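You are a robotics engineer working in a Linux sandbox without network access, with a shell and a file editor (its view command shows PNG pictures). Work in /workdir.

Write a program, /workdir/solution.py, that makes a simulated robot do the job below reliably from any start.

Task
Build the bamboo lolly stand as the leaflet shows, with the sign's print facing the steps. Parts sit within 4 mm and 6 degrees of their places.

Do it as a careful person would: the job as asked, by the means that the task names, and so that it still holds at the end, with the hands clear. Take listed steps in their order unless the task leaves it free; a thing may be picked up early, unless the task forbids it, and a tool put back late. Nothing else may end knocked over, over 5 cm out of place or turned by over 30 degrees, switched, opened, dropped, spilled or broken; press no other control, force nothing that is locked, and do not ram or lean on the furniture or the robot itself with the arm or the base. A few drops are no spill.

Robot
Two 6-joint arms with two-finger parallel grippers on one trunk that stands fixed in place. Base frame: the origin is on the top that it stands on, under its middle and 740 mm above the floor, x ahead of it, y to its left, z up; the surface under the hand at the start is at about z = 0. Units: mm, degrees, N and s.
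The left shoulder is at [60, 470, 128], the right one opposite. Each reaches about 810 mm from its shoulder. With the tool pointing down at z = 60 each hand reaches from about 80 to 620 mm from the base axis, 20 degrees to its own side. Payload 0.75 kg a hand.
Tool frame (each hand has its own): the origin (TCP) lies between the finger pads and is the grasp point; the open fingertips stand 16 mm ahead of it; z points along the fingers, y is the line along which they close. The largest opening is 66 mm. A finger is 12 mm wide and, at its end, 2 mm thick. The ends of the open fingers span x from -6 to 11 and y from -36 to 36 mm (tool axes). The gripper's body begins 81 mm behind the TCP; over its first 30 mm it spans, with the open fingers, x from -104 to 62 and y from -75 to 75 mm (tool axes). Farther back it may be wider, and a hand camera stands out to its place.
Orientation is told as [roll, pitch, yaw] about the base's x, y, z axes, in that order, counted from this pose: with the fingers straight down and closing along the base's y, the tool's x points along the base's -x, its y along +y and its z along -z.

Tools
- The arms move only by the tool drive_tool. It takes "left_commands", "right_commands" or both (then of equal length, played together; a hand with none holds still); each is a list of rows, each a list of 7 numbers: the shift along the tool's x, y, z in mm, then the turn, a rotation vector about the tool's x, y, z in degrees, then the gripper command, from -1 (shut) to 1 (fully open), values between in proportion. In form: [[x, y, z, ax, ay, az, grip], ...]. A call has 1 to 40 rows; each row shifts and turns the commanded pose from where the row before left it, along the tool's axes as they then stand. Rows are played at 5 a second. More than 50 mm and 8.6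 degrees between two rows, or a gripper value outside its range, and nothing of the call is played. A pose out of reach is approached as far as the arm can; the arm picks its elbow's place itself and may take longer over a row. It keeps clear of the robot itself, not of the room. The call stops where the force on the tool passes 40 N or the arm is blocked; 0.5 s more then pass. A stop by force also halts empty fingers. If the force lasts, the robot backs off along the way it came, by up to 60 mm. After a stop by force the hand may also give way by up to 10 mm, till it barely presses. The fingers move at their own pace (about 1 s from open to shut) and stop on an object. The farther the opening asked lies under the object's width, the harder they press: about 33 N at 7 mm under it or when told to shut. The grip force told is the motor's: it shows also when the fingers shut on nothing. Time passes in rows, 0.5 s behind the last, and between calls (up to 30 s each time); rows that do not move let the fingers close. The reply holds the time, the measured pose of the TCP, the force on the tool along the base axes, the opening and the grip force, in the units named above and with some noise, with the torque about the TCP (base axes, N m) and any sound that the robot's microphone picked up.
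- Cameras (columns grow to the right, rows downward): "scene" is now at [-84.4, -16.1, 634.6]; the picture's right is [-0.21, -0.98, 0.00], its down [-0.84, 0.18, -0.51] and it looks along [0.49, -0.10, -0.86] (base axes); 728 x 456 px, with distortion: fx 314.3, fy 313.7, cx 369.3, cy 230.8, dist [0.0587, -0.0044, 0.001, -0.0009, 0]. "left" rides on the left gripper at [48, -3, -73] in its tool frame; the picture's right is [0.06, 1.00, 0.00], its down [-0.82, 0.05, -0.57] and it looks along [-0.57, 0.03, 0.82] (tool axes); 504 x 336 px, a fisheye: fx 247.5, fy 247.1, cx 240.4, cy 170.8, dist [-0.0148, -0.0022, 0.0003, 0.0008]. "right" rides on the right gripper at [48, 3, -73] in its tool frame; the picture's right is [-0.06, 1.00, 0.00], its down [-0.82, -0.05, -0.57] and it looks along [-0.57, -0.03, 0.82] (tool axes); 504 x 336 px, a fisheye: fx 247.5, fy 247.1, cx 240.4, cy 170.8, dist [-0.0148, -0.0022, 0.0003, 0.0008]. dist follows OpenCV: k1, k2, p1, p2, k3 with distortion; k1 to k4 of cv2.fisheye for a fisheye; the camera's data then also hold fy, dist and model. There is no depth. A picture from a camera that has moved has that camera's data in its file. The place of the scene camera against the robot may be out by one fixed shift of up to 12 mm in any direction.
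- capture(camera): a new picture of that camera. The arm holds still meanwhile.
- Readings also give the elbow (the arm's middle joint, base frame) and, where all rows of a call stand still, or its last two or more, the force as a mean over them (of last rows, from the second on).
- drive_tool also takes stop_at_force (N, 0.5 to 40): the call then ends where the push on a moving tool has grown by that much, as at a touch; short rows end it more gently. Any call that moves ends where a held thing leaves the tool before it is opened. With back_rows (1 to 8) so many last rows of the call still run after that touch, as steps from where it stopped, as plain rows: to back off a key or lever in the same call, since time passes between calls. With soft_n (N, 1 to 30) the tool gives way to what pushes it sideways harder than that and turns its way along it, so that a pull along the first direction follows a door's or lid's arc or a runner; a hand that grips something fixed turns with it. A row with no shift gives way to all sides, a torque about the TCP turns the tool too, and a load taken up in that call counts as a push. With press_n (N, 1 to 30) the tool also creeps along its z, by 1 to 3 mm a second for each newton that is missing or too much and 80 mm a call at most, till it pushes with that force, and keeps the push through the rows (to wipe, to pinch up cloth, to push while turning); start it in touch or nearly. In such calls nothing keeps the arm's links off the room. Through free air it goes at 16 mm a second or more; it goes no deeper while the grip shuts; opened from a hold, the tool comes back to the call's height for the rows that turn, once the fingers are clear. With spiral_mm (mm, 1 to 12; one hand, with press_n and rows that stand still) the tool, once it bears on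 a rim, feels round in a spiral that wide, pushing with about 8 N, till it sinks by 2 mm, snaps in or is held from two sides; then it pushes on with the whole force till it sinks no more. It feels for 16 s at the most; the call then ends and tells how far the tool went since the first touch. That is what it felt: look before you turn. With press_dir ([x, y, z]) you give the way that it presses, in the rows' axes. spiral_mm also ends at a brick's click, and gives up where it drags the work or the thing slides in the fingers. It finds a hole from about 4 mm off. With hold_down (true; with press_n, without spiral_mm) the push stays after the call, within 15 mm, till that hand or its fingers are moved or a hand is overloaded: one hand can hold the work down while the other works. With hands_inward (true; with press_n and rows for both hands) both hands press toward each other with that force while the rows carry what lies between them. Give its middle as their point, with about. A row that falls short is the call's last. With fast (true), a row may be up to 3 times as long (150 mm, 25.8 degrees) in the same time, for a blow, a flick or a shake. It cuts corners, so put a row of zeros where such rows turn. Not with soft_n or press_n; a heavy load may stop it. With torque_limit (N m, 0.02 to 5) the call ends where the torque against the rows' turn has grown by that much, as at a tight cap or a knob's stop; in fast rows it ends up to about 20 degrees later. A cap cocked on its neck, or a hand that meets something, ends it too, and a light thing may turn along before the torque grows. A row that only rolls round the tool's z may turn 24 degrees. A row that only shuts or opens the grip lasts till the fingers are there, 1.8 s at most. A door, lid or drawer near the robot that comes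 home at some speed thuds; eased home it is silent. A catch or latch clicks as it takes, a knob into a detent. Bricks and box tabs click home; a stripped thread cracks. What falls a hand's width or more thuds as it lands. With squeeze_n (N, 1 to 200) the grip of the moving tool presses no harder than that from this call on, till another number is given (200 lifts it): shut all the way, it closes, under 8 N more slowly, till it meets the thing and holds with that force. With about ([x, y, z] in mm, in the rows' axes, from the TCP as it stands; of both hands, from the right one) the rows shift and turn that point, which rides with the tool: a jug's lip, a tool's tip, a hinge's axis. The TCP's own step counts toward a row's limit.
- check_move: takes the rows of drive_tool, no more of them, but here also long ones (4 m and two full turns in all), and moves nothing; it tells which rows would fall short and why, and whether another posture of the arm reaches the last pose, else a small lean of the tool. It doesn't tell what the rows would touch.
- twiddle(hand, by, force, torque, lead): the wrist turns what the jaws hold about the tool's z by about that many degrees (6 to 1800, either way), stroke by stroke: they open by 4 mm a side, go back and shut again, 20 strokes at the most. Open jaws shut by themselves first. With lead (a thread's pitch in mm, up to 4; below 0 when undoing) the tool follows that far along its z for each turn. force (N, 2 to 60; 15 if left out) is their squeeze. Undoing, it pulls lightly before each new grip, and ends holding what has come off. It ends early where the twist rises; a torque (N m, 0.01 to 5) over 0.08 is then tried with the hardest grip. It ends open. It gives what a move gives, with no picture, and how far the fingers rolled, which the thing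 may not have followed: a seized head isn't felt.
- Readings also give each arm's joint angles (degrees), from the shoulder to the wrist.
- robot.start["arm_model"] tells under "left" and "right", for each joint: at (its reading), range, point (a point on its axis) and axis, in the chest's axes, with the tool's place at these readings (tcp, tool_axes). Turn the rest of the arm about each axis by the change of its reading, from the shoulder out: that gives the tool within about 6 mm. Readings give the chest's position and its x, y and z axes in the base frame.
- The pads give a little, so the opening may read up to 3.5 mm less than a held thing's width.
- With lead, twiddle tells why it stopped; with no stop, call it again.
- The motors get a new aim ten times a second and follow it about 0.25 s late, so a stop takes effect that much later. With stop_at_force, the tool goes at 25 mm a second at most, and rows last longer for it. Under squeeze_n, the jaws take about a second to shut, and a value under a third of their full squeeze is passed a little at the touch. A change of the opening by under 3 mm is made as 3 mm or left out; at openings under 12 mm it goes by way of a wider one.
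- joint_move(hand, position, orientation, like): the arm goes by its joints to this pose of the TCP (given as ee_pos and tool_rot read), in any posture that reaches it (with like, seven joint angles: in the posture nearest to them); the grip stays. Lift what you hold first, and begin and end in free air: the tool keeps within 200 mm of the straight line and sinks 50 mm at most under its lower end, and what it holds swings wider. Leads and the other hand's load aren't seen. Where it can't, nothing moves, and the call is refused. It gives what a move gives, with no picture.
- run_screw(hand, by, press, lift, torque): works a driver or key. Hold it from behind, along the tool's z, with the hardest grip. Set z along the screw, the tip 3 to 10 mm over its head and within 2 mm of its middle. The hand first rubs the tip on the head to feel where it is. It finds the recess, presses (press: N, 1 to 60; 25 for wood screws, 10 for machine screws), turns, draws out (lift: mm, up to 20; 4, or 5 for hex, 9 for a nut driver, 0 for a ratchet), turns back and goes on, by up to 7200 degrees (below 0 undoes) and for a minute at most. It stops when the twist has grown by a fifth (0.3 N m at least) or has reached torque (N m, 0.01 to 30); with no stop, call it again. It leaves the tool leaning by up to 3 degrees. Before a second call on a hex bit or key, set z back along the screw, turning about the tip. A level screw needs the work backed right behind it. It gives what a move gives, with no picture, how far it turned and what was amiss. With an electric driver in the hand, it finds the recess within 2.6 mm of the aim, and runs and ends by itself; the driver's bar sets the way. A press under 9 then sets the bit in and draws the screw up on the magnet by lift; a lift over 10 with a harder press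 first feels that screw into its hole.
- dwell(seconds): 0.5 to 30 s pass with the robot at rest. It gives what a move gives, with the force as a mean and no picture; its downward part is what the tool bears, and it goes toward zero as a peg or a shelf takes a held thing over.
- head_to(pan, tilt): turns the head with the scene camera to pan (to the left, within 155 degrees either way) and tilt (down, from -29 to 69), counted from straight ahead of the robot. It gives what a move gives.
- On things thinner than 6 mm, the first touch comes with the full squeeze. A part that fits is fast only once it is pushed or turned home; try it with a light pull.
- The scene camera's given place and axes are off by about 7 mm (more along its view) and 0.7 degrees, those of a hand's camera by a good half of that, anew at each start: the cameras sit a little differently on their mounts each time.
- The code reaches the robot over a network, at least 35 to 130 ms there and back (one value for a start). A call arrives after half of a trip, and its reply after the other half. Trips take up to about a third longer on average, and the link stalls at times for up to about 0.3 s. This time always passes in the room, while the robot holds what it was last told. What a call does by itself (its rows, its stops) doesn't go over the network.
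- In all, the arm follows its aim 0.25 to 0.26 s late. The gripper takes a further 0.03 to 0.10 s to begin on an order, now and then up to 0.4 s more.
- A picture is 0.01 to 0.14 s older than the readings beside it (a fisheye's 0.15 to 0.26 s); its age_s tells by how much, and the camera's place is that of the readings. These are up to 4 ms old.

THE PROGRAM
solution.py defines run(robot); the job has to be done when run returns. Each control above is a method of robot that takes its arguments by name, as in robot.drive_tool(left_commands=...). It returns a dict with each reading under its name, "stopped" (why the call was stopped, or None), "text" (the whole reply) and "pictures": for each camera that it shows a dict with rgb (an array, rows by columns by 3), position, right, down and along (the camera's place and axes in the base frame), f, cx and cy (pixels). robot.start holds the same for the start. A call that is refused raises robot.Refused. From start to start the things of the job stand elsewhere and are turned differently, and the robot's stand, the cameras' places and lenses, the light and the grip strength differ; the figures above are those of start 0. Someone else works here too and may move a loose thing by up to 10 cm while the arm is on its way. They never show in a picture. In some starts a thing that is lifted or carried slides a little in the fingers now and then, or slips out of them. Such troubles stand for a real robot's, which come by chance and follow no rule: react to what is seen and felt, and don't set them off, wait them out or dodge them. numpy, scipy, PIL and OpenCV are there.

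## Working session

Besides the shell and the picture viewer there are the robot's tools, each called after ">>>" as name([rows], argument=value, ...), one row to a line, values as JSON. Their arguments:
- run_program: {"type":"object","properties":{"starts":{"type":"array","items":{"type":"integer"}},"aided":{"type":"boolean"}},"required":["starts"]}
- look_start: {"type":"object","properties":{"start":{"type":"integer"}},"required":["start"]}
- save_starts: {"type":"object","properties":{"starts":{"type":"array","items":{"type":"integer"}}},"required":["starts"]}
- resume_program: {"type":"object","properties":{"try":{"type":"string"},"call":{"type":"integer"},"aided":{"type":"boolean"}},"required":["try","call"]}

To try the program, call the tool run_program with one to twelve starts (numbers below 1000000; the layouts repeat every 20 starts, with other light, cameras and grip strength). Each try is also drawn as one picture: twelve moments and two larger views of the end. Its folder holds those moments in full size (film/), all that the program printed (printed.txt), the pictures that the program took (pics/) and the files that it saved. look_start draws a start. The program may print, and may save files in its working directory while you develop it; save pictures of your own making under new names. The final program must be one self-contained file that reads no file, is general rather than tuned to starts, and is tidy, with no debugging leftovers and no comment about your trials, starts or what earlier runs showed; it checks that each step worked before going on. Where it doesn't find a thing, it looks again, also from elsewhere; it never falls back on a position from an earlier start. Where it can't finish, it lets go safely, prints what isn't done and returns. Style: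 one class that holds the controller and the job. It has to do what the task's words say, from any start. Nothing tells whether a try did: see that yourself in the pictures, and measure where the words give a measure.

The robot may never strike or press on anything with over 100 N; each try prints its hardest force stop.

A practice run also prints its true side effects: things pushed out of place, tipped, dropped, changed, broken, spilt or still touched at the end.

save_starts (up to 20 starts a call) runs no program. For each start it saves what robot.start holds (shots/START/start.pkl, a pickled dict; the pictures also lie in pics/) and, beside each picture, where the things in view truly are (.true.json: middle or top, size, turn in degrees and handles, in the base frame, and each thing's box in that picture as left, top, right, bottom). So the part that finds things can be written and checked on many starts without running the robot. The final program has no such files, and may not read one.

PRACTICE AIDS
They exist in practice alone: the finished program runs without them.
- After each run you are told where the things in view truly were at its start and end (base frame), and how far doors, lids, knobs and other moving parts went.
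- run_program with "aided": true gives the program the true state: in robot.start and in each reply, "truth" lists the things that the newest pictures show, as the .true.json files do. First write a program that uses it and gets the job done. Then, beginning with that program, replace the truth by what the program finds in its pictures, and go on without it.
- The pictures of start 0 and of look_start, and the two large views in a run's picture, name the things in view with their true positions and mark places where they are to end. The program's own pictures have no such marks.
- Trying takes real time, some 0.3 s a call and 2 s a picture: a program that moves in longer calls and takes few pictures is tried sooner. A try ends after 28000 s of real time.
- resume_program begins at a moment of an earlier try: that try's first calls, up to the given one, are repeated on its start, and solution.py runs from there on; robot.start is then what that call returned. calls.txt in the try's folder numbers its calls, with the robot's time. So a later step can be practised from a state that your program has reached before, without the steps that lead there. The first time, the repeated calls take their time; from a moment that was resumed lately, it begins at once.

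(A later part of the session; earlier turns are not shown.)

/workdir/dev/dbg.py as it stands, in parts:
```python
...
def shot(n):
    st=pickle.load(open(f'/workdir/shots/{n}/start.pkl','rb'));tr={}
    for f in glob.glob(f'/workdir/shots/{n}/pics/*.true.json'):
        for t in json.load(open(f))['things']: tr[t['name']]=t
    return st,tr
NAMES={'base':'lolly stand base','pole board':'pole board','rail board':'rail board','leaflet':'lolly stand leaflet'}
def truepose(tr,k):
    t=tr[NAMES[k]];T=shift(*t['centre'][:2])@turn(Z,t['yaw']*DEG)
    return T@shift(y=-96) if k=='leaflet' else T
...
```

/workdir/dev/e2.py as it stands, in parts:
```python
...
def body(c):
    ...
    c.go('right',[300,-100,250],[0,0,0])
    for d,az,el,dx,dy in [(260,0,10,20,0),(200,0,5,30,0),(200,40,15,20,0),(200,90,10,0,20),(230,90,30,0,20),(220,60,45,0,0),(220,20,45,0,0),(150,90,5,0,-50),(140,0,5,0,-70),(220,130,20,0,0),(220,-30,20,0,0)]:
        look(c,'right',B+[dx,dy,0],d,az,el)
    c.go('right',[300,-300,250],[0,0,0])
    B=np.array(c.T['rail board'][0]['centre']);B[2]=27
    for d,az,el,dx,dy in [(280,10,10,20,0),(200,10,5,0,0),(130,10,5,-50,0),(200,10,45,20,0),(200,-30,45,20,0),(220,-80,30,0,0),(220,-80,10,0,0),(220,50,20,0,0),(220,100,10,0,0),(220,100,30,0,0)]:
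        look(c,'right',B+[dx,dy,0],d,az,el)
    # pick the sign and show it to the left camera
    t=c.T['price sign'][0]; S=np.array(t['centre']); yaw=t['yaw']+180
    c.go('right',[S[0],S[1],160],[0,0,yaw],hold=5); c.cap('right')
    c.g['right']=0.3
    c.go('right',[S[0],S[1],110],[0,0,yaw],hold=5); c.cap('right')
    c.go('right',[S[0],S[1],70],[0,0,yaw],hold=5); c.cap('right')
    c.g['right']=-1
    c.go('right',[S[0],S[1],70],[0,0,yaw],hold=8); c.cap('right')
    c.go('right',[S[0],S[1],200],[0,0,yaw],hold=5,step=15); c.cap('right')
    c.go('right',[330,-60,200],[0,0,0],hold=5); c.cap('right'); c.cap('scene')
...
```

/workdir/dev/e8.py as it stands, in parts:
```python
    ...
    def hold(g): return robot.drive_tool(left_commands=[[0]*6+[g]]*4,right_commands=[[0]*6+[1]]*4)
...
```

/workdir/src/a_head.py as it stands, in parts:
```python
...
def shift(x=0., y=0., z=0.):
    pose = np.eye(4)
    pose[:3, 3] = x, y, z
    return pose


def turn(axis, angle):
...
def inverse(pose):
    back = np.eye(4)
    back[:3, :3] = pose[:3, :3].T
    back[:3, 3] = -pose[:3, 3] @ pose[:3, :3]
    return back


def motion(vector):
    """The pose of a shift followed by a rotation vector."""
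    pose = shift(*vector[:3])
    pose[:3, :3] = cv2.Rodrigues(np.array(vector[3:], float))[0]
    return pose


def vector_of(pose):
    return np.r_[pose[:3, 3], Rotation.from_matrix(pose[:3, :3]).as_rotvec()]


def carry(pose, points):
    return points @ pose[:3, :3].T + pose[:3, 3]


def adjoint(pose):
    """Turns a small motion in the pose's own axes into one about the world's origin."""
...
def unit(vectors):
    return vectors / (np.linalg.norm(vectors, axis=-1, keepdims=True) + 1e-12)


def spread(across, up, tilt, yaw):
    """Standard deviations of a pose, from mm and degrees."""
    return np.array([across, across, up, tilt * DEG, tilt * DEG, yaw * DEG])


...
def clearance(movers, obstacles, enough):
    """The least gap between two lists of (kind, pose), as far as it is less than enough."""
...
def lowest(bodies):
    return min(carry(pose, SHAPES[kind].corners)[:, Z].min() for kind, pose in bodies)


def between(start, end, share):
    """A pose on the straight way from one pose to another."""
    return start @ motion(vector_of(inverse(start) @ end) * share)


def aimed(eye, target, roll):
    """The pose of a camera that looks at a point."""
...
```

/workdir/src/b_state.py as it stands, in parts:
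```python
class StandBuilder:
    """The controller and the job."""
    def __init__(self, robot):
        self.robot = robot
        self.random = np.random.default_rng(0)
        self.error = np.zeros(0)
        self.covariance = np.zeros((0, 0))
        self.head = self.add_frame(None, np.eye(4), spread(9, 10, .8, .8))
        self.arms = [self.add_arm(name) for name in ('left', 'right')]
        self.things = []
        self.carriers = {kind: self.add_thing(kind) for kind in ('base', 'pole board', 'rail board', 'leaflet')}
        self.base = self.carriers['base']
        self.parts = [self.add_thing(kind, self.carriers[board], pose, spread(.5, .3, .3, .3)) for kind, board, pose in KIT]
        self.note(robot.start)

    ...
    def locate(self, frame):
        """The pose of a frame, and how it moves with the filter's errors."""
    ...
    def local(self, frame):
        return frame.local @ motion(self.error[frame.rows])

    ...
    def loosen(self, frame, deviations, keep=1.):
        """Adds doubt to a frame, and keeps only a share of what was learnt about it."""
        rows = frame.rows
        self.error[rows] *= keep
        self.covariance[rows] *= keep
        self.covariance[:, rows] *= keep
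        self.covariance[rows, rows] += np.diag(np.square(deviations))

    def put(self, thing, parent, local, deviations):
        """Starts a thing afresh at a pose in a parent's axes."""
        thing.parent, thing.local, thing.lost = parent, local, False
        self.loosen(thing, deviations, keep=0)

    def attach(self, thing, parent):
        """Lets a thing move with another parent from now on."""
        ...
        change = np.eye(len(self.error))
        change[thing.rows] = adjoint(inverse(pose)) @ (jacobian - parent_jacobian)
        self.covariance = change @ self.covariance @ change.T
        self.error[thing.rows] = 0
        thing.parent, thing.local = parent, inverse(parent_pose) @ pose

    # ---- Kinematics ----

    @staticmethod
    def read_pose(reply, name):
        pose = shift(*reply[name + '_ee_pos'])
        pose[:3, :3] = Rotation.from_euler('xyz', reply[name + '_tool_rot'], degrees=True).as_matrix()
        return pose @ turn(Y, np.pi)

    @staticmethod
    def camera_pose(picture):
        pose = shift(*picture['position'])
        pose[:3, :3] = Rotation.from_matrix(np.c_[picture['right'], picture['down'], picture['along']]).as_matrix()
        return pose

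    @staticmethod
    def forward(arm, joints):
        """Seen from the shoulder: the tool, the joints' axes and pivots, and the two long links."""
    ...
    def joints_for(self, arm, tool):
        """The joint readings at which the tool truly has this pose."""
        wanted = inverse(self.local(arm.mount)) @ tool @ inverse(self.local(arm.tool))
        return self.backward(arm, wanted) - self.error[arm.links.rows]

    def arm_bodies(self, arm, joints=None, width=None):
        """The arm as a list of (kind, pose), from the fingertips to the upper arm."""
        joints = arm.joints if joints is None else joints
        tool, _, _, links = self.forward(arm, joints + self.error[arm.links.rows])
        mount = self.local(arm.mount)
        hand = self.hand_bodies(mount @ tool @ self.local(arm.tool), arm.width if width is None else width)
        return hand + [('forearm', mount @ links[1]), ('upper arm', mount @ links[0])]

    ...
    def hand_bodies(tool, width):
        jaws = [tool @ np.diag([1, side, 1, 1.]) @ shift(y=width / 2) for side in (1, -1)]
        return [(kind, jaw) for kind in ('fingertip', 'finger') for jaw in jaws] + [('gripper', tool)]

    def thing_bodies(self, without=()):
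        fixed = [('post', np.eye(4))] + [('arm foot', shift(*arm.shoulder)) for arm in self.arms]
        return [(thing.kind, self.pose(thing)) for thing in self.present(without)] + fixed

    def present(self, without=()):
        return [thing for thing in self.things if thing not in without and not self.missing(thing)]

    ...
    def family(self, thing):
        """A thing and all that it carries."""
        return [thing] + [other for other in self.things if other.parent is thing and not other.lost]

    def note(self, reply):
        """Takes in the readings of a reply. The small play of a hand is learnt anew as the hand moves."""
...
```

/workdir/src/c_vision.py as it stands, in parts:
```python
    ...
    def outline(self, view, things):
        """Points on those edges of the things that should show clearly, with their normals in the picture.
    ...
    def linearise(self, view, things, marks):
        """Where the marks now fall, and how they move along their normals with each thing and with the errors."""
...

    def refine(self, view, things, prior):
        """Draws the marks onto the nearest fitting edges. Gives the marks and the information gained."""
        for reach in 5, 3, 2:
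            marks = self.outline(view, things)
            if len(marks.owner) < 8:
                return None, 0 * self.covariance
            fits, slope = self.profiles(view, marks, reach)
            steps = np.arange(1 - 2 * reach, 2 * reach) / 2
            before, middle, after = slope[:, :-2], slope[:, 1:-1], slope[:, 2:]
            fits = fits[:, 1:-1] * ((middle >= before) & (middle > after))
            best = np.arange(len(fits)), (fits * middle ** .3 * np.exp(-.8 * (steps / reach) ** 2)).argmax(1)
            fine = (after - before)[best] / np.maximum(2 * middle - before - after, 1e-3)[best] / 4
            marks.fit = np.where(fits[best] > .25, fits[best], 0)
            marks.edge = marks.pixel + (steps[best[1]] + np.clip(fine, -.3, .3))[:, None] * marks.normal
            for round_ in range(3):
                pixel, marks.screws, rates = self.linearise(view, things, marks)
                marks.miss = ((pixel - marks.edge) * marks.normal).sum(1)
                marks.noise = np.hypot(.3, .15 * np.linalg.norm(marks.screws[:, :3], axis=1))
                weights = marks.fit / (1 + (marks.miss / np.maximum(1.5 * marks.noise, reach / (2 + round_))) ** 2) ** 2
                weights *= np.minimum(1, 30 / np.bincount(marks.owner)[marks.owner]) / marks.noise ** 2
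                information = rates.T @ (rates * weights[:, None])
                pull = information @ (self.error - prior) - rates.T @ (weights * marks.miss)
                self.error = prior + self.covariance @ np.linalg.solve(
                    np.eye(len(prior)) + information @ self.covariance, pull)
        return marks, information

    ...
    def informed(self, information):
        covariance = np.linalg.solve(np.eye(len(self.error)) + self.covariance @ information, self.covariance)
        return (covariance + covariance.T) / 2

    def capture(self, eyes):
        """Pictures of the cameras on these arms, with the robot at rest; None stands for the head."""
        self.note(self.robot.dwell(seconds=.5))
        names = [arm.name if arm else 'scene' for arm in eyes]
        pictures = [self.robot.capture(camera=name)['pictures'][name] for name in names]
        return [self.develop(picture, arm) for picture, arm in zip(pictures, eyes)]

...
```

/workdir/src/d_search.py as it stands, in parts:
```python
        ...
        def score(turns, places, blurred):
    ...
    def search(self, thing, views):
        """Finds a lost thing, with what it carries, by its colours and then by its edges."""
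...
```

```bash
cd /workdir; cat > src/e_motion.py <<'E'

    # ---- Motion ----

    def other(self, arm):
        return self.arms[arm is self.arms[0]]

    def command(self, arm, joints, lead):
        """The pose to ask for so that soft joints, moving the way that lead tells, come to these angles."""
        tool, axes, pivots, _ = self.forward(arm, joints)
        loads = (1, pivots[1:3].mean(0), 7.85), (2, pivots[2:4].mean(0), 7.35), (4, tool[:3, 3] - 110 * tool[:3, Z], 7.85)
        moments = sum((np.cross(middle - pivots, [0, 0, -weight]) * axes).sum(1) * (np.arange(6) <= link)
                      for link, middle, weight in loads) / 1000
        lag = SAG + SAG_RATE * moments + lead * (FRICTION + FRICTION_RATE * abs(moments))
        return shift(*arm.shoulder) @ self.forward(arm, joints + lag + arm.bias)[0]

    def drive(self, arm, aims):
        """Plays commanded poses as rows. After a stop, the commanded pose is no longer known."""
        if arm.aim is None:
            arm.aim = self.command(arm, arm.joints, 0)
            angles = Rotation.from_matrix((arm.aim @ turn(Y, np.pi))[:3, :3]).as_euler('xyz', degrees=True)
            self.note(self.robot.joint_move(hand=arm.name, position=arm.aim[:3, 3].tolist(),
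                                            orientation=angles.tolist(), like=list(arm.angles)))
        rows = []
        for aim in aims:
            start, aim = arm.aim, arm.aim if aim is None else aim
            step = vector_of(inverse(start) @ aim)
            count = int(max(np.linalg.norm(step[:3]) / 49, np.linalg.norm(step[3:]) / (8.4 * DEG))) + 1
            for share in np.arange(1, count + 1) / count:
                pose = between(start, aim, share)
                step, arm.aim = vector_of(inverse(arm.aim) @ pose), pose
                rows.append([*step[:3].tolist(), *(step[3:] / DEG).tolist(), 2 * arm.opening / OPEN - 1])
        for first in range(0, len(rows), 40):
            reply = self.note(self.robot.drive_tool(**{arm.name + '_commands': rows[first:first + 40]}))
            if reply['stopped']:
                arm.aim = None
                raise RuntimeError(f'the {arm.name} arm was stopped: {reply["stopped"]}')

    def play(self, arm, path, jiggle=0.):
        """Follows joint angles, one set a row. A jiggle of the roll makes the arm heed even very small steps."""
        aims, lead = [], np.zeros(6)
        for number, (before, joints) in enumerate(zip([arm.joints] + path, path)):
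            lead = np.clip(lead + (joints - before) / (.1 * DEG), -1, 1)
            roll = jiggle * (-1) ** number * (number < len(path) - 1)
            aims.append(self.command(arm, joints, lead) @ turn(Z, roll))
        self.drive(arm, aims)

    def move(self, arm, tool, step=12., fine=False):
        """Takes the tool straight to a pose. Fine moves are made in free air, and teach what lag is left."""
        start = self.pose(arm.tool)
        way = vector_of(inverse(start) @ tool)
        count = int(max(np.linalg.norm(way[:3]), 200 * np.linalg.norm(way[3:])) / step) + 1
        stances = [self.stance(arm, between(start, tool, share), slack=9 * DEG) for share in np.arange(1, count + 1) / count]
        path = [joints for joints, _ in stances]
        if max(cost for _, cost in stances) == np.inf or abs(np.diff([arm.joints] + path, axis=0)).max() > 30 * DEG:
            raise RuntimeError(f'the {arm.name} arm cannot move that way')
        self.play(arm, path + path[-1:] * (3 if fine else 2), jiggle=.8 * DEG * fine)
        if fine:
            arm.bias += .4 * np.clip(path[-1] - arm.joints, -.6 * DEG, .6 * DEG)

    def set_opening(self, arm, opening):
        arm.opening = min(opening, OPEN)
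        self.drive(arm, [None] * 2)

    def stance(self, arm, tool, slack=0.):
        """The joints for a pose of the tool and how awkward they are, which is infinite out of reach."""
        joints = self.joints_for(arm, tool)
        bend, margin = joints[2] - CRANK, 12 * DEG - slack
        if bend < 27 * DEG - slack or joints[4] < 20 * DEG - slack or \
                (joints < arm.limits[:, 0] + margin).any() or (joints > arm.limits[:, 1] - margin).any():
            return joints, np.inf
        strain = np.array([max(0, 62 * DEG - bend) / 28, max(0, 45 * DEG - joints[4]) / 22, joints[3] / 110, joints[5] / 260])
        return joints, ((strain / DEG) ** 2).sum()

    def loaded_bodies(self, arm, joints=None):
        """The arm with what it holds."""
        bodies = self.arm_bodies(arm, joints)
        return bodies + ([(arm.part.kind, dict(bodies)['gripper'] @ self.local(arm.part))] if arm.part else [])

    def obstacles(self, arm):
        held = [each.part for each in self.arms if each.part]
        return self.thing_bodies(held) + self.loaded_bodies(self.other(arm))

    def room(self, arm, joints, obstacles, enough):
        bodies = self.loaded_bodies(arm, joints)
        return min(clearance(bodies, obstacles, enough), lowest(bodies))

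    def sweep(self, arm, start, end):
        """How far the fingers go between two sets of joint angles, with turns counted at 150 mm a radian."""
        tools = [self.forward(arm, joints)[0] for joints in np.linspace(start, end, 5)]
        steps = np.array([vector_of(inverse(one) @ other) for one, other in zip(tools, tools[1:])])
        return 4 * np.linalg.norm(steps[:, :3], axis=1).max(), 600 * np.linalg.norm(steps[:, 3:], axis=1).max()

    def raised(self, arm, joints):
        """Some joint angles that hold the tool higher and farther back, and not much turned."""
        tool = self.local(arm.mount) @ self.forward(arm, joints + self.error[arm.links.rows])[0]
        inward = unit((arm.shoulder - tool[:3, 3]) * [1, 1, 0])
        for _ in range(20):
            way = self.random.uniform([0, -20, 50], [90, 140, 220]) @ [-tool[:3, Z], inward, [0, 0, 1]]
            higher, cost = self.stance(arm, shift(*way) @ tool)
            if cost < np.inf and abs(higher - joints).max() < np.pi / 2:
                return higher
        return joints - np.array([0, 20, 0, 0, 0, 0]) * DEG

    def route(self, arm, goal):
        """Joint angles to pass on the way to a goal, keeping well away from everything except near the two ends."""
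        obstacles, start = self.obstacles(arm), arm.joints
        ends = [(self.forward(arm, joints)[0], self.room(arm, joints, obstacles, 60)) for joints in (start, goal)]

        def free(one, other, margin):
            length, share = sum(self.sweep(arm, one, other)) + 1, 0
            while share < 1:
                joints = one + share * (other - one)
                tool = self.forward(arm, joints)[0]
                needed = min([margin] + [gap - 3 + margin / 250 * np.linalg.norm((tool - end)[:3, 3]) for end, gap in ends])
                gap = self.room(arm, joints, obstacles, needed + 45)
                if gap < needed:
                    return False
                share += (gap - needed + 9) / length
            return True

        for margin in 55, 35, 20, 10:
            if free(start, goal, margin):
                return [goal]
            for attempt in range(24):
                near, far = self.raised(arm, start), self.raised(arm, goal)
                middle = self.raised(arm, self.raised(arm, (near + far) / 2))
                stops = ([near], [far], [near, far], [near, middle, far])[attempt % 4] + [goal]
                if all(free(one, other, margin) for one, other in zip([start] + stops, stops)):
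                    return stops
        raise RuntimeError(f'there is no free way for the {arm.name} arm')

    def travel(self, arm, goal):
        stops, path = self.route(arm, goal), []
        for start, end in zip([arm.joints] + stops, stops):
            length, turning = self.sweep(arm, start, end)
            count = int(max(length / 27, turning / 14) * (1.3 if arm.part else 1)) + 2
            path += [start + (end - start) * share ** 2 * (3 - 2 * share) for share in np.arange(1, count + 1) / count]
        arm.bias /= 2
        self.play(arm, path + path[-1:])

    def park(self, arm):
        """Takes a hand out of the head's view, to where its own camera sees the table."""
        side = np.sign(arm.shoulder[Y])
        goal = self.joints_for(arm, shift(260, side * 380, 320) @ turn(Z, -side * 35 * DEG) @ turn(Y, np.pi))
        if abs(goal - arm.joints).max() > 5 * DEG:
            self.travel(arm, goal)
E
cat > src/f_plan.py <<'E'

    # ---- Planning ----

    def fit_grasp(self, arm, part, grasp, poses, lift, obstacles, held=False):
        """The best way for a hand to have a part by a grasp at one of some poses, to lift it there and to stand off.

        Gives the cost, the pose and the opening of the fingers.
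        """
        options = []
        for pose in poses:
            tool = pose @ grasp.pose
            tools = tool, tool @ shift(z=-STAND_OFF), shift(z=lift) @ tool
            slack = 5 * DEG * held
            if self.stance(arm, tool, slack)[1] < np.inf:
                joints, costs = zip(*(self.stance(arm, each, slack) for each in tools))
                if max(costs) < np.inf and np.ptp(joints, axis=0).max() < 50 * DEG:
                    options.append((max(costs), pose, tools, joints))
        best = np.inf, None, None
        for cost, pose, tools, joints in sorted(options, key=lambda option: option[0])[:6]:
            around = obstacles + [(part.kind, pose)]
            for extra, penalty in (24, 0), (15, .3), (9, .8):
                if cost + penalty >= best[0]:
                    break
                opening = min(grasp.width + extra, OPEN)
                gripping, standing = (self.arm_bodies(arm, each, opening) for each in joints[:2])
                fingers = min(clearance(gripping[:4] + standing[:4], obstacles, 8), lowest(gripping[:4]) + 2)
                body = min(clearance(gripping[4:] + standing[4:], around, 20), lowest(gripping[4:]))
                if body < (4 if held else 8):
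                    break
                total = cost + penalty + ((8 - min(fingers, 8)) / 5) ** 2 + ((20 - min(body, 20)) / 10) ** 2
                if fingers > 1.5 and total < best[0]:
                    best = total, pose, opening
        return best

    def taking(self, arm, part, grasp):
        poses = [self.pose(part) @ alike for alike in PARTS[part.kind].alike]
        return self.fit_grasp(arm, part, grasp, poses, 45, self.thing_bodies([part]))

    def giving(self, arm, part, grasp, held=False):
        poses = [self.seat(part) @ alike for alike in PARTS[part.kind].alike]
        return self.fit_grasp(arm, part, grasp, poses, PARTS[part.kind].depth + 35, self.thing_bodies([part]), held)

    def held_grasp(self, arm):
        return Record(pose=inverse(self.local(arm.part)), width=arm.gripped, cost=0.)

    def meeting(self, part, holds):
        """A pose in the air at which two hands can have a part at once; holds lists each arm with its grasp."""
        left, right = (grasp[:3, Z] for arm in self.arms for holder, grasp in holds if holder is arm)
        down, across = unit(left + right), unit(right - left)
        upright = np.eye(4)
        upright[:3, :3] = np.cross(across, -down), across, -down
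        centre = shift(*-np.mean([grasp[:3, 3] for _, grasp in holds], 0))
        options = []
        for _ in range(150):
            pose = motion(self.random.uniform([170, -90, 170, -.35, -.6, -.7], [340, 90, 330, .35, .6, .7])) @ upright @ centre
            stances = [self.stance(arm, pose @ grasp @ shift(z=-back)) for arm, grasp in holds for back in (0, STAND_OFF)]
            cost = sum(cost for _, cost in stances) / 2 + pose[2, 3] / 200
            if cost < np.inf and all(abs(stances[k][0] - stances[k + 1][0]).max() < 40 * DEG for k in (0, 2)):
                options.append((cost, pose, stances[0][0], stances[2][0]))
        obstacles = self.thing_bodies([part])
        for cost, pose, *joints in sorted(options, key=lambda option: option[0])[:25]:
            one, other = (self.arm_bodies(arm, each, 45) for (arm, _), each in zip(holds, joints))
            if clearance(one + other + [(part.kind, pose)], obstacles, 45) >= 45 and clearance(one, other, 15) >= 15:
                return pose
        return None

    def plan(self, part):
        """The cheapest way to the seat: a first hand and its grasp and, if the part has to be passed, a second one."""
        kind = PARTS[part.kind]
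        holder = next((arm for arm in self.arms if arm.part is part), None)
        if holder:
            firsts = [Record(arm=holder, grasp=self.held_grasp(holder), cost=0.)]
        else:
            firsts = []
            for arm in self.arms:
                for grasp in kind.grasps:
                    cost, pose, opening = self.taking(arm, part, grasp)
                    if cost < np.inf:
                        firsts.append(Record(arm=arm, grasp=grasp, cost=cost + grasp.cost, opening=opening,
                                             tool=inverse(self.pose(part)) @ pose @ grasp.pose))
        direct = [(first.cost + first.grasp.cost + 1.5 * self.giving(first.arm, part, first.grasp, bool(holder))[0], first)
                  for first in firsts]
        least, best = min(direct, key=lambda each: each[0], default=(np.inf, None))
        passing = 8 if holder else 4
        if least < passing:
            return best, None
        seconds = [Record(arm=arm, grasp=grasp, cost=2 * grasp.cost + 1.5 * min(self.giving(arm, part, grasp)[0], 20))
                   for arm in self.arms if any(first.arm is not arm for first in firsts) for grasp in kind.grasps]
        pairs = [(first.cost + second.cost + passing, first, second)
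                 for first in firsts for second in seconds if first.arm is not second.arm]
        for cost, first, second in sorted(pairs, key=lambda pair: pair[0]):
            if cost > least:
                break
            for alike in kind.alike:
                one, other = first.grasp.pose, alike @ second.grasp.pose
                apart = [np.linalg.norm((one - other)[:3] @ [0, 0, -back, 1]) for back in (0, 110)]
                if apart[0] < 24 or apart[1] < 120 or one[:3, Z] @ other[:3, Z] < -.9:
                    continue
                second.tool, second.opening = other, min(second.grasp.width + 24, OPEN)
                hands = self.hand_bodies(one, first.grasp.width + 24), self.hand_bodies(other, second.opening)
                if clearance(*hands, 14) >= 14 and clearance(hands[1][4:], [(part.kind, np.eye(4))], 10) >= 10:
                    second.meeting = self.meeting(part, [(first.arm, one), (second.arm, other)])
                    if second.meeting is not None:
                        return first, second
        if least == np.inf:
            raise RuntimeError(f'no grasp brings the {part.kind} to its place')
        return best, None

    def doubt(self, part, covariance):
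        """The variance of the level distance between a part and its seat, at the places where they meet."""
        total, jacobian = 0, self.locate(part)[1]
        for support, point in self.supports(part):
            pose, support_jacobian = self.locate(support)
            rates = (adjoint(shift(*-carry(pose, point))) @ (jacobian - support_jacobian))[:2]
            total += np.trace(rates @ covariance @ rates.T)
        return total

    def viewpoint(self, arm, part, busy):
        """The joint angles from which a free hand sees best how a part stands to its seat, clear of the busy arm."""
        things = [part] + [thing for thing in self.family(self.base) if thing is not part]
        target = np.mean([carry(self.pose(support), point) for support, point in self.supports(part)], 0) + [0, 0, 25]
        obstacles, view = self.obstacles(arm) + busy, Record(lens=arm.lens, arm=arm, frame=arm.eye)
        options = []
        for _ in range(700):
            azimuth, rise, distance, roll = self.random.uniform([0, .15, 170, -np.pi], [2 * np.pi, 1, 330, np.pi])
            eye = target + distance * np.array([np.cos(azimuth) * np.cos(rise), np.sin(azimuth) * np.cos(rise), np.sin(rise)])
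            joints, cost = self.stance(arm, aimed(eye, target, roll) @ turn(X, -12 * DEG) @ inverse(self.local(arm.eye)))
            if cost < 3:
                options.append((cost + abs(joints - arm.joints).sum() / 8, joints))
        now, scores = arm.joints, []
        for cost, joints in sorted(options, key=lambda option: option[0]):
            if len(scores) < 24 and self.room(arm, joints, obstacles, 40) >= 40:
                arm.joints = joints
                marks = self.outline(view, things)
                information = 0 * self.covariance
                if len(marks.owner):
                    _, marks.screws, rates = self.linearise(view, things, marks)
                    information = rates.T @ (rates * self.trust(marks)[:, None] / 2)
                scores.append((self.doubt(part, self.informed(information)) * (1 + cost / 8), joints))
        arm.joints = now
        return min(scores, key=lambda score: score[0], default=(0, None))[1]
E
cat > src/g_job.py <<'E'

    # ---- The job ----

    def supports(self, part):
        """What a part goes into or onto: each a thing and a point on it."""
        if part.kind == 'side':
            return [(self.base, np.array([part.place * SIDE_X, SIDE_Y + end, BASE_TOP])) for end in (-50, 50)]
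        if part.kind == 'pole':
            return [(self.base, np.array([part.place * POLE_X, POLE_Y, BASE_TOP]))]
        below = sorted((other for other in self.parts if other.kind == ('side' if part.kind == 'rail' else 'pole')),
                       key=lambda other: other.place)
        if part.kind == 'rail':
            return [(side, np.array([0, (part.place - 1) * STEP_LENGTH, STEP_HEIGHTS[part.place] + TENON])) for side in below]
        return [(pole, np.array([0, 0, POLE_LENGTH])) for pole in below]

    @staticmethod
    def design(part):
        """A part's place on the base, as the leaflet has it."""
        if part.kind == 'side':
            return shift(part.place * SIDE_X, SIDE_Y, SIDE_FLOOR)
        if part.kind == 'rail':
            return shift(0, SIDE_Y + (part.place - 1) * STEP_LENGTH, SIDE_FLOOR + STEP_HEIGHTS[part.place])
        if part.kind == 'pole':
            return shift(part.place * POLE_X, POLE_Y, POLE_FLOOR)
        return shift(0, POLE_Y, POLE_FLOOR + POLE_LENGTH)

    def seat(self, part):
        """Where a part has to go, given how the parts under it truly stand."""
        seat = self.pose(self.base) @ self.design(part)
        if part.kind in ('side', 'pole'):
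            return seat
        one, other = (carry(inverse(seat) @ self.pose(support), point) for support, point in self.supports(part))
        return seat @ shift(*(one + other)[:2] / 2) @ turn(Z, np.arctan2(*(other - one)[1::-1]))

    def nearest(self, part, pose):
        """Of the poses at which a part is alike to this one, the one that is nearest to its present turn."""
        now = self.pose(part)
        if part.kind == 'pole':
            relative = inverse(pose) @ now
            return pose @ turn(Z, np.arctan2(relative[1, 0] - relative[0, 1], relative[0, 0] + relative[1, 1]))
        return max((pose @ alike for alike in PARTS[part.kind].alike), key=lambda each: np.trace(each[:3, :3].T @ now[:3, :3]))

    def misses(self, part, pose):
        """How far a part's points that meet its supports lie from where they would at a pose."""
        pose = self.nearest(part, pose)
        points = np.array([carry(self.pose(support), point) for support, point in self.supports(part)])
        return carry(self.pose(part) @ inverse(pose), points) - points

    def seated(self, part):
        if part.parent is not self.base or part.lost:
            return False
        design = self.nearest(part, self.pose(self.base) @ self.design(part))
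        tilt = np.linalg.norm(vector_of(inverse(design) @ self.pose(part))[3:])
        return tilt < 4.5 * DEG and np.linalg.norm(self.misses(part, design), axis=1).max() < 3.5

    def survey(self):
        """Looks over the table with the arms aside, and searches for whatever is lost."""
        for arm in self.arms:
            self.park(arm)
        for pan, tilt in (0, 58), (14, 50), (-14, 50):
            if (pan, tilt) != self.gaze:
                self.note(self.robot.head_to(pan=pan, tilt=tilt))
                self.loosen(self.head, spread(2, 2, .3, .3))
                self.gaze = pan, tilt
            views = self.capture([None])
            for kind in 'pole board', 'rail board', 'base', 'leaflet':
                if self.carriers[kind].lost:
                    self.search(self.carriers[kind], views)
            if not any(thing.lost for thing in self.carriers.values()):
                break
        else:
            raise LookupError('not everything is to be seen')
        self.look(self.arms + [None], self.present([self.carriers['leaflet']]))

    def reach_for(self, arm, part, hold):
        """Brings open fingers round a part, looking again on the way, and shuts them."""
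        support = part.parent if part.parent in self.things else part
        arm.opening = hold.opening
        self.travel(arm, self.joints_for(arm, self.pose(part) @ hold.tool @ shift(z=-STAND_OFF)))
        for back in 24, 0:
            self.loosen(support, spread(1, 0, 0, .3))
            self.look([arm, None], [support, part])
            self.move(arm, self.pose(part) @ hold.tool @ shift(z=-back), step=8, fine=True)
        self.look([arm], [part])
        self.set_opening(arm, 0)
        if abs(arm.width + 1 - hold.grasp.width) > 3.5:
            self.set_opening(arm, hold.opening)
            raise RuntimeError(f'the fingers missed the {part.kind}')
        self.attach(part, arm.tool)
        self.loosen(part, spread(1, 1, 1.5, 1.5))
        arm.part, arm.gripped = part, hold.grasp.width

    def let_go(self, arm, opening):
        arm.part = None
        self.set_opening(arm, opening)
        self.move(arm, self.pose(arm.tool) @ shift(z=-STAND_OFF), step=9)

    def pick(self, part, hold):
        arm = hold.arm
        self.park(self.other(arm))
        self.reach_for(arm, part, hold)
        self.move(arm, shift(z=45) @ self.pose(arm.tool), step=6)
        self.check_hold(arm, [arm, None])

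    def check_hold(self, arm, eyes, needed=()):
        part = arm.part
        self.loosen(part, spread(.3, .3, .3, .3))
        self.look(eyes, needed)
        if arm.width < arm.gripped - 4.5:
            arm.part, part.lost = None, True
            raise LookupError(f'the {part.kind} has slipped from the fingers')

    def pass_over(self, giver, part, hold):
        self.park(hold.arm)
        self.travel(giver, self.joints_for(giver, hold.meeting @ inverse(self.local(part))))
        self.loosen(part, spread(1, 1, 2, 2))
        self.check_hold(giver, [giver, None], [part])
        self.reach_for(hold.arm, part, hold)
        self.let_go(giver, giver.gripped + 24)
        self.check_hold(hold.arm, [giver, hold.arm, None], [part])

    def put_in(self, arm, part):
        """Lowers a held part into its seat while the other hand watches, and tries again where it sticks."""
        watcher, depth = self.other(arm), PARTS[part.kind].depth
        _, chosen, opening = self.giving(arm, part, self.held_grasp(arm), True)
        if self.room(watcher, None, self.arm_bodies(arm, self.joints_for(arm, chosen @ inverse(self.local(part)))), 90) < 90:
            self.park(watcher)
        watcher.opening = OPEN
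        self.travel(arm, self.joints_for(arm, shift(z=depth + 35) @ chosen @ inverse(self.local(part))))
        self.loosen(part, spread(1, 1, 2, 2))
        self.loosen(self.base, spread(1, 0, 0, .3))

        def tool_at(height):
            return shift(z=height) @ self.nearest(part, self.seat(part)) @ inverse(self.local(part))

        def look():
            self.check_hold(arm, [watcher, arm, None], [self.base, part])

        def watch():
            tools = tool_at(depth + 20), tool_at(0), tool_at(0) @ shift(z=-STAND_OFF)
            busy = [body for tool in tools for body in self.loaded_bodies(arm, self.joints_for(arm, tool))]
            joints = self.viewpoint(watcher, part, busy)
            if joints is not None:
                self.travel(watcher, joints)
            look()

        self.check_hold(arm, [arm, None], [self.base, part])
        watch()
        for attempt in range(6):
            self.move(arm, tool_at(depth + 16), step=8, fine=True)
            watch() if attempt % 2 == 0 else look()
            for _ in range(4):
                self.move(arm, tool_at(depth + 5), step=6, fine=True)
                look()
                if abs(self.misses(part, self.seat(part))[:, :2]).max() < .9:
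                    break
                self.move(arm, tool_at(depth + 13), step=8, fine=True)
            for height in depth - 8, -5:
                self.move(arm, tool_at(height), step=3.5)
                stuck = self.pose(arm.tool)[2, 3] - tool_at(max(height, 0))[2, 3] > 4
                if stuck:
                    break
            self.loosen(part, spread(.7, 1, 2, 1))
            self.loosen(self.base, spread(.5, 0, 0, .2))
            look()
            if self.misses(part, self.seat(part))[:, Z].max() < 2.5:
                self.attach(part, self.base)
                self.loosen(part, spread(.7, 1, 1.5, .5))
                self.let_go(arm, opening)
                self.look([watcher, arm, None], [self.base, part])
                return
            self.move(arm, shift(z=12) @ self.pose(arm.tool), step=6)
        raise RuntimeError(f'the {part.kind} does not go in')

    def build_in(self, part):
        for _ in range(5):
            first, second = self.plan(part)
            if first.arm.part is not part:
                self.pick(part, first)
            elif second:
                self.pass_over(first.arm, part, second)
            else:
                return self.put_in(first.arm, part)

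    def run(self):
        self.survey()
        far = np.sign((self.pose(self.base)[:3, 3] - self.arms[0].shoulder) @ self.pose(self.base)[:3, X])
        for part, place in zip(self.parts, (far, -far, 0, 1, 2, far, -far, 0)):
            part.place = place
        for part in self.parts:
            self.build_in(part)
            print(part.kind, self.seated(part))
        for arm in self.arms:
            self.park(arm)


def run(robot):
    StandBuilder(robot).run()
E
python3 - <<'E'
p='/workdir/src/c_vision.py';s=open(p).read()
s=s.replace('''                marks.noise = np.hypot(.3, .15 * np.linalg.norm(marks.screws[:, :3], axis=1))
                weights = marks.fit / (1 + (marks.miss / np.maximum(1.5 * marks.noise, reach / (2 + round_))) ** 2) ** 2
                weights *= np.minimum(1, 30 / np.bincount(marks.owner)[marks.owner]) / marks.noise ** 2
''','''                weights = self.trust(marks) * marks.fit
                weights /= (1 + (marks.miss / np.maximum(1.5 * marks.noise, reach / (2 + round_))) ** 2) ** 2
''')
s=s.replace('''    def refine(self''','''    @staticmethod
    def trust(marks):
        """The weight of each mark. Marks of one thing share their errors, so many count no more than thirty."""
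        marks.noise = np.hypot(.3, .15 * np.linalg.norm(marks.screws[:, :3], axis=1))
        return np.minimum(1, 30 / np.bincount(marks.owner)[marks.owner]) / marks.noise ** 2

    def refine(self''')
open(p,'w').write(s)
p='/workdir/src/b_state.py';s=open(p).read()
s=s.replace("        self.things = []\n","        self.gaze = None\n        self.things = []\n")
open(p,'w').write(s)
E
cat > dev/t19.py <<'E'
# offline planning test over layouts
from dbg import *
def seeded2(st,tr):
    b=StandBuilder(Record(start=st))
    for k in NAMES: b.put(b.carriers[k],None,truepose(tr,k),spread(.5,0,0,.4))
    return b
def gs(g): 
    return '(%s l%d)'%(','.join('%d'%x for x in g[:3,3]),np.arccos(-g[2,2])/DEG+.5)
if __name__=='__main__':
  for n in map(int,sys.argv[1:]):
    st,tr=shot(n);b=seeded2(st,tr);out=[];t0=time.time()
    far = np.sign((b.pose(b.base)[:3, 3] - b.arms[0].shoulder) @ b.pose(b.base)[:3, X])
    for part, place in zip(b.parts, (far, -far, 0, 1, 2, far, -far, 0)): part.place = place
    for part in b.parts:
        try:
            f,s=b.plan(part);l=s or f
            out.append(part.kind[:2]+f.arm.name[0].upper()+gs(f.grasp.pose)+('>'+gs(s.grasp.pose) if s else '')+'%.1f/%.1f'%(f.cost,b.giving(l.arm,part,l.grasp)[0]))
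        except RuntimeError as e: out.append(part.kind+' FAIL')
        b.put(part,b.base,b.design(part),spread(.3,.3,.3,.3))
    print(n,'%.0fs'%(time.time()-t0),' '.join(out),flush=True)
E
cd dev; export OMP_NUM_THREADS=1; (python3 t19.py 0 2 4 6 8 10 12 14 16 18 > o1.txt 2>&1 &  python3 t19.py 1 3 5 7 9 11 13 15 17 19 > o2.txt 2>&1; wait); cat o1.txt o2.txt
```

```text
0 5s siL(0,-6,52 l30)>(0,37,70 l30)0.8/0.2 siL(0,8,52 l0)0.3/0.2 raR(0,0,7 l15)1.2/0.3 raR(0,0,7 l0)1.3/0.1 raR(0,0,7 l0)2.3/0.1 poL(0,0,135 l45)1.0/0.4 poL(0,0,110 l15)0.0/0.0 siR(0,0,40 l15)0.2/0.0
2 5s siL(0,-6,52 l45)>(0,40,52 l15)1.3/0.0 siL(0,8,52 l15)0.1/0.1 raR(0,0,7 l0)1.2/0.0 raR(0,0,7 l0)1.3/0.0 raR(0,0,7 l0)2.2/0.4 poL(0,0,135 l60)1.4/1.0 poL(0,0,110 l15)0.0/0.2 siR(0,0,40 l30)0.4/0.5
4 6s siL(0,8,52 l0)0.4/0.2 siL(0,-6,52 l15)>(0,40,52 l60)0.5/inf raR(0,0,7 l15)1.2/0.8 raR(0,0,7 l30)0.8/0.8 raR(-50,0,7 l15)>(-25,0,7 l45)5.1/0.3 poL(0,0,110 l15)0.0/0.0 poL(0,0,110 l15)0.0/0.0 siR(30,0,40 l30)>(-30,0,40 l30)0.9/0.2
6 5s siL(0,8,52 l15)0.1/0.0 siL(0,8,52 l15)0.1/0.0 raR(25,0,7 l30)1.5/2.4 raR(0,0,7 l30)0.9/0.5 raR(-25,0,7 l15)3.9/0.6 poL(0,0,110 l30)0.3/0.1 poL(0,0,110 l30)0.4/0.0 siR(0,0,40 l30)0.4/0.5
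8 6s siL(0,8,52 l15)0.1/0.1 siL(0,8,52 l15)0.1/0.0 raR(25,0,7 l30)1.5/2.1 raR(0,0,7 l30)0.9/0.4 raR(0,0,7 l0)2.2/1.0 poL(0,0,110 l30)0.4/0.7 poL(0,0,110 l15)0.0/0.2 siR(0,0,40 l15)0.2/0.4
10 5s siL(0,8,52 l15)0.1/0.0 siL(0,8,52 l15)0.1/0.0 raR(25,0,7 l30)1.5/2.5 raR(0,0,7 l30)0.8/0.5 raR(25,0,7 l0)2.6/0.8 poL(0,0,110 l30)0.3/0.1 poL(0,0,110 l15)0.0/0.0 siR(0,0,40 l15)0.1/0.5
12 6s siL(0,8,52 l0)0.3/0.3 siL(0,8,52 l0)0.4/0.0 raR(0,0,7 l15)1.2/0.3 raR(0,0,7 l30)0.9/0.3 raR(50,0,7 l15)5.1/1.3 poL(0,0,110 l15)0.0/0.0 poL(0,0,110 l15)0.0/0.0 siR(30,0,40 l30)>(-30,0,40 l30)0.8/0.2
14 5s siL(0,-6,52 l30)>(0,37,70 l30)0.9/0.3 siL(0,8,52 l15)0.1/0.1 raR(0,0,7 l0)1.2/0.0 raR(0,0,7 l0)1.3/0.0 raR(0,0,7 l0)2.2/0.2 poL(0,0,135 l45)1.0/0.2 poL(0,0,110 l15)0.0/0.1 siR(0,0,40 l30)0.4/0.3
16 5s siL(0,37,70 l0)0.5/1.5 siL(0,8,52 l0)0.4/0.2 raR(0,0,7 l0)1.2/0.1 raR(0,0,7 l0)1.2/0.4 raR(25,0,7 l0)2.6/0.3 poL(0,0,110 l15)0.0/0.0 poL(0,0,110 l15)0.0/0.0 siR(0,0,40 l30)0.3/0.4
18 5s siL(0,-6,52 l60)>(0,40,52 l0)1.9/0.0 siL(0,8,52 l0)0.3/0.1 raR(0,0,7 l15)1.2/0.1 raR(0,0,7 l0)1.3/0.1 raR(0,0,7 l0)2.2/0.3 poL(0,0,135 l45)1.0/0.4 poL(0,0,110 l15)0.0/0.1 siR(0,0,40 l30)0.4/1.5
1 5s siL(0,8,52 l0)0.4/1.0 siL(0,8,52 l15)0.1/0.3 raR(0,0,7 l15)1.2/1.0 raR(0,0,7 l30)1.4/0.3 raR(0,0,7 l15)3.4/0.8 poL(0,0,110 l15)0.0/0.2 poL(0,0,110 l15)0.0/0.0 siR(0,0,40 l30)0.2/0.5
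3 5s siL(0,8,52 l15)0.1/0.3 siL(0,8,52 l15)0.1/0.0 raR(0,0,7 l15)1.2/0.4 raR(0,0,7 l30)0.9/0.2 raR(0,0,7 l0)2.2/0.1 poL(0,0,110 l45)0.8/0.2 poL(0,0,110 l15)0.0/0.1 siR(0,0,40 l0)0.1/0.1
5 5s siL(0,-6,52 l30)>(0,37,70 l30)0.7/0.2 siL(0,8,52 l0)0.3/0.6 raR(0,0,7 l15)1.2/0.3 raR(0,0,7 l30)1.0/0.3 raR(0,0,7 l0)2.2/0.2 poL(0,0,110 l45)0.8/0.9 poL(0,0,110 l15)0.0/0.0 siR(0,0,40 l15)0.3/0.1
7 5s siL(0,8,52 l45)0.9/0.6 siL(0,8,52 l15)0.1/0.3 raR(0,0,7 l0)1.3/0.2 raR(0,0,7 l0)1.3/0.1 raR(0,0,7 l0)2.2/0.1 poL(0,0,135 l60)1.4/2.1 poL(0,0,110 l45)0.8/0.3 siR(0,0,40 l0)0.1/0.0
9 5s siL(0,8,52 l45)1.0/1.0 siL(0,8,52 l15)0.1/0.1 raR(0,0,7 l0)1.3/0.1 raR(0,0,7 l30)1.0/0.4 raR(25,0,7 l0)2.6/0.5 poL(0,0,135 l45)1.0/0.3 poL(0,0,110 l15)0.0/0.0 siR(0,0,40 l30)0.4/0.7
11 6s siL(0,-6,52 l30)>(0,37,70 l30)0.7/0.4 siL(0,8,52 l15)0.1/0.5 raR(0,0,7 l15)1.2/0.0 raR(0,0,7 l0)1.3/0.0 raR(0,0,7 l0)2.2/0.0 poR(0,0,135 l60)2.7/0.5 poL(0,0,135 l30)0.5/0.0 siR(0,0,40 l15)0.2/0.3
13 5s siL(0,8,52 l45)0.9/0.4 siL(0,8,52 l15)0.1/0.0 raR(0,0,7 l15)1.2/0.1 raR(0,0,7 l30)0.9/0.1 raR(0,0,7 l0)2.2/0.1 poR(0,0,110 l45)1.7/0.7 poL(0,0,110 l30)0.3/0.0 siR(0,0,40 l0)0.1/0.1
15 7s siL(0,-6,52 l60)1.9/1.5 siL(0,8,52 l15)0.1/0.1 raR(0,0,7 l0)1.3/0.0 raR(0,0,7 l0)1.3/0.1 raR(0,0,7 l0)2.2/0.4 poL(0,0,135 l60)1.4/1.2 poL(0,0,110 l30)0.3/0.1 siR(0,0,40 l30)0.3/0.4
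17 5s siL(0,37,70 l0)0.5/1.8 siL(0,8,52 l0)0.3/0.9 raR(0,0,7 l15)1.2/0.0 raR(0,0,7 l0)1.3/0.1 raR(0,0,7 l0)2.2/0.2 poL(0,0,110 l15)0.0/0.0 poL(0,0,110 l15)0.0/0.0 siR(0,0,40 l30)0.3/0.8
19 5s siL(0,-6,52 l60)>(0,40,52 l0)1.8/0.1 siL(0,-6,52 l30)>(0,37,70 l30)0.8/0.4 raR(0,0,7 l15)1.2/0.0 raR(0,0,7 l30)0.9/0.1 raR(0,0,7 l0)2.2/0.0 poL(0,0,110 l15)0.0/0.2 poL(0,0,110 l15)0.0/0.1 siR(0,0,40 l15)0.3/0.1
```

```bash
cd /workdir; cat > dev/wrap.py <<'E'


# ======== development wrapper ========
import pickle, time, traceback, copy
np.set_printoptions(precision=1, suppress=True, linewidth=220)
TRUE = {'base': 'lolly stand base', 'pole board': 'pole board', 'rail board': 'rail board', 'side': 'stepped side',
        'rail': 'slotted rail', 'pole': 'bamboo pole', 'sign': 'price sign'}
MID = {'base': 12, 'pole board': 8, 'rail board': 12, 'side': 51.7, 'rail': 4.3, 'pole': 75, 'sign': 23}
def strip(o):
    if isinstance(o, dict): return {k: (v.shape if k == 'rgb' else strip(v)) for k, v in o.items() if k != 'text'}
    return o
class Spy:
    def __init__(s, robot): s.r = robot; s.start = robot.start; s.Refused = robot.Refused; s.n = 0; s.log = []; s.clock = 0; s.truth = []; s.shots = 0
    def __getattr__(s, name):
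        def call(**kw):
            s.n += 1; o = getattr(s.r, name)(**kw); s.log.append((name, kw, strip(o)))
            s.clock = o.get('clock', s.clock)
            if name == 'capture': s.shots += 1; s.truth = o.get('truth', s.truth)
            if o.get('stopped') or 'ound' in o.get('text', '').replace('around', '').replace('round', ''): say('!!', name, o.get('stopped'), [l for l in o['text'].split('\n') if 'ound' in l])
            return o
        return call
LOG = open('log.txt', 'w'); DEPTH = [0]; SPY = []
def say(*a): print('%4d %4d' % (SPY[0].n, SPY[0].clock), ' ' * DEPTH[0], *a, file=LOG, flush=True)
def v6(T): return vector_of(T) * [1, 1, 1, 1 / DEG, 1 / DEG, 1 / DEG]
def nm(b, t): return (t.kind[:2] + t.kind[5:6].upper() + (str(b.parts.index(t)) if t in b.parts else '')) if hasattr(t, 'kind') else getattr(t, 'name', '')
def gs(g): return '(%s l%d%s)' % (','.join('%d' % x for x in g[:3, 3]), np.arccos(np.clip(-g[2, 2], -1, 1)) / DEG + .5, '+-'[int(g[2, 0] < 0)])
class Dev(StandBuilder):
    snaps = []
    def capture(s, eyes):
        first = s.robot.shots; views = super().capture(eyes)
        state = {k: v for k, v in vars(s).items() if k != 'robot'}
        memo = {id(a.lens): strip(a.lens) for a in s.arms}
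        s.snaps.append((first, [e and s.arms.index(e) + 1 for e in eyes], copy.deepcopy(state, memo)))
        for k, v in enumerate(views): v.shot = '%d.%d' % (len(s.snaps) - 1, k)
        return views
    def absorb(s, view, things):
        v = super().absorb(view, things)
        view.said = '%s%s[' % (view.shot, view.arm.name[0].upper() if view.arm else 'S') + ' '.join('%s:%d' % (nm(s, t), v[id(t)] * 99) for t in things if v[id(t)] is not None and (v[id(t)] < .6 or t in s.focus)) + ']'
        return v
    focus = []
    def look(s, eyes, needed=()):
        s.focus = list(needed); before = [s.local(t) for t in needed]
        views = super().look(eyes, needed)
        extra = [nm(s, t) + str(v6(inverse(T) @ s.local(t))) for t, T in zip(needed, before) if abs(v6(inverse(T) @ s.local(t))).max() > .5][:3]
        for a in s.arms:
            if a.part is not None:
                m = s.misses(a.part, s.seat(a.part))
                if abs(m).max() < 70: extra.append('miss %s sd%.2f' % (m.ravel(), s.doubt(a.part, s.covariance) ** .5))
        say(*[v.said for v in views], *extra)
        return views
    def follow(s, thing, views):
        say('follow', nm(s, thing), thing.fit); super().follow(thing, views); say('->', thing.fit)
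    def move(s, arm, tool, *a, **k):
        start = s.pose(arm.tool); super().move(arm, tool, *a, **k); now = s.pose(arm.tool)
        if abs((now - tool)[:3, 3]).max() > 1.5 or 1: say('move', arm.name[0], (tool - start)[:3, 3], 'err', v6(inverse(tool) @ now)[3:], (now - tool)[:3, 3])
    def plan(s, part):
        f, g = super().plan(part); say('plan', nm(s, part), f.arm.name, gs(f.grasp.pose), '%.1f' % f.cost, g and gs(g.grasp.pose) + '%.1f' % g.cost); return f, g
    def set_opening(s, arm, o):
        super().set_opening(arm, o); say('grip', arm.name[0], '%.0f' % o, arm.width)
    def route(s, arm, goal):
        r = super().route(arm, goal); say('route', arm.name[0], len(r), (goal / DEG).round()); return r
    def report(s):
        for t in s.present([s.carriers['leaflet']]):
            p = carry(s.pose(t), np.array([0, 0, MID[t.kind]])); c = [x for x in s.robot.truth if x['name'] == TRUE[t.kind]]
            if c:
                x = min(c, key=lambda x: np.linalg.norm(x['centre'] - p)); say('  truth', nm(s, t), x['centre'], x['yaw'], x['tilt'], 'est-true', p - x['centre'])
def traced(name):
    def f(s, *a, **k):
        say(name, *[nm(s, x) for x in a if hasattr(x, 'rows') or hasattr(x, 'name')]); DEPTH[0] += 1
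        try: return getattr(StandBuilder, name)(s, *a, **k)
        except Exception as e:
            if not hasattr(e, 'told'): e.told = 1; say('XX', type(e).__name__, e)
            raise
        finally: DEPTH[0] -= 1
    return f
for _n in TRACED:
    if hasattr(StandBuilder, _n): setattr(Dev, _n, traced(_n))
def run(robot):
    spy = Spy(robot); SPY.append(spy); t0 = time.time(); c0 = time.process_time(); b = Dev(spy)
    try: b.run()
    except Exception: print(traceback.format_exc()[-900:])
    finally:
        b.report(); print('calls', spy.n, 'shots', spy.shots, 'clock %d real %d cpu %d' % (spy.clock, time.time() - t0, time.process_time() - c0))
        pickle.dump((strip(robot.start), spy.log, b.snaps), open('log.pkl', 'wb'))
E
cat > build.sh <<'E'
#!/bin/bash
cd /workdir; cat src/*.py > final.py
if [ "$1" = final ]; then cp final.py solution.py; else
(cat final.py; echo "TRACED='survey search pick pass_over put_in let_go reach_for build_in recover'.split()"; cat dev/wrap.py; [ -n "$1" ] && cat $1) > solution.py; fi
python3 -m py_compile solution.py && wc -l final.py
E
chmod +x build.sh; ./build.sh
```

```text
1337 final.py
```

>>> run_program(starts=[3], aided=true)

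```text
start 3: the program ran to its end; ended at 580 s after 409 calls; force stops 0; side effects: show pole0 is still touched; picture: runs/012_start3/film.png
truly, at the start (base frame, mm): lolly stand base middle [239.0, -26.0, 12.0], turned 169.0 degrees; stepped side middle [251.0, 361.0, 57.0], turned -86.0 degrees; bamboo pole middle [358.0, 368.0, 80.0], turned -86.0 degrees; stepped side middle [258.0, 261.0, 57.0], turned -86.0 degrees; bamboo pole middle [365.0, 268.0, 80.0], turned -86.0 degrees; slotted rail middle [221.0, -322.0, 23.0], turned -92.0 degrees; slotted rail middle [283.0, -324.0, 23.0], turned -92.0 degrees; slotted rail middle [345.0, -326.0, 23.0], turned -92.0 degrees; price sign middle [403.0, -329.0, 48.0], turned -92.0 degrees; pole board middle [290.0, 313.0, 8.0], turned -86.0 degrees; rail board middle [309.0, -325.0, 12.0], turned -92.0 degrees; lolly stand leaflet middle [557.0, -96.0, 133.0], turned -87.0 degrees
truly, at the end (base frame, mm): lolly stand base middle [239.0, -26.0, 12.0], turned 169.0 degrees; stepped side middle [160.0, 9.0, 60.0], turned 169.0 degrees; bamboo pole middle [356.0, 370.0, 122.0], turned -87.0 degrees; stepped side middle [327.0, -24.0, 60.0], turned 169.0 degrees; bamboo pole middle [325.0, -108.0, 83.0], turned 110.0 degrees; slotted rail middle [251.0, 30.0, 53.0], turned -11.0 degrees; slotted rail middle [244.0, -7.0, 78.0], turned -11.0 degrees; slotted rail middle [236.0, -44.0, 103.0], turned 169.0 degrees; price sign middle [403.0, -329.0, 48.0], turned -92.0 degrees; pole board middle [289.0, 315.0, 8.0], turned -86.0 degrees; rail board middle [309.0, -325.0, 12.0], turned -92.0 degrees
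side True
side True
rail True
rail True
rail True
pole True
urn self.put_in(first.arm, part)
           ~~~~~~~~~~~^^^^^^^^^^^^^^^^^
  File "solution.py", line 1408, in f
    try: return getattr(StandBuilder, name)(s, *a, **k)
                ~~~~~~~~~~~~~~~~~~~~~~~~~~~^^^^^^^^^^^^
  File "solution.py", line 1268, in put_in
    self.travel(arm, self.joints_for(arm, shift(z=depth + 35) @ chosen @ inverse(self.local(part))))
    ~~~~~~~~~~~^^^^^^^^^^^^^^^^^^^^^^^^^^^^^^^^^^^^^^^^^^^^^^^^^^^^^^^^^^^^^^^^^^^^^^^^^^^^^^^^^^^^^
  File "solution.py", line 985, in travel
    stops, path = self.route(arm, goal), []
                  ~~~~~~~~~~^^^^^^^^^^^
  File "solution.py", line 1399, in route
    r = super().route(arm, goal); say('route', arm.name[0], len(r), (goal / DEG).round()); return r
  File "solution.py", line 982, in route
    raise RuntimeError(f'there is no free way for the {arm.name} arm')
RuntimeError: there is no free way for the left arm

calls 409 shots 194 clock 579 real 854 cpu 68
```

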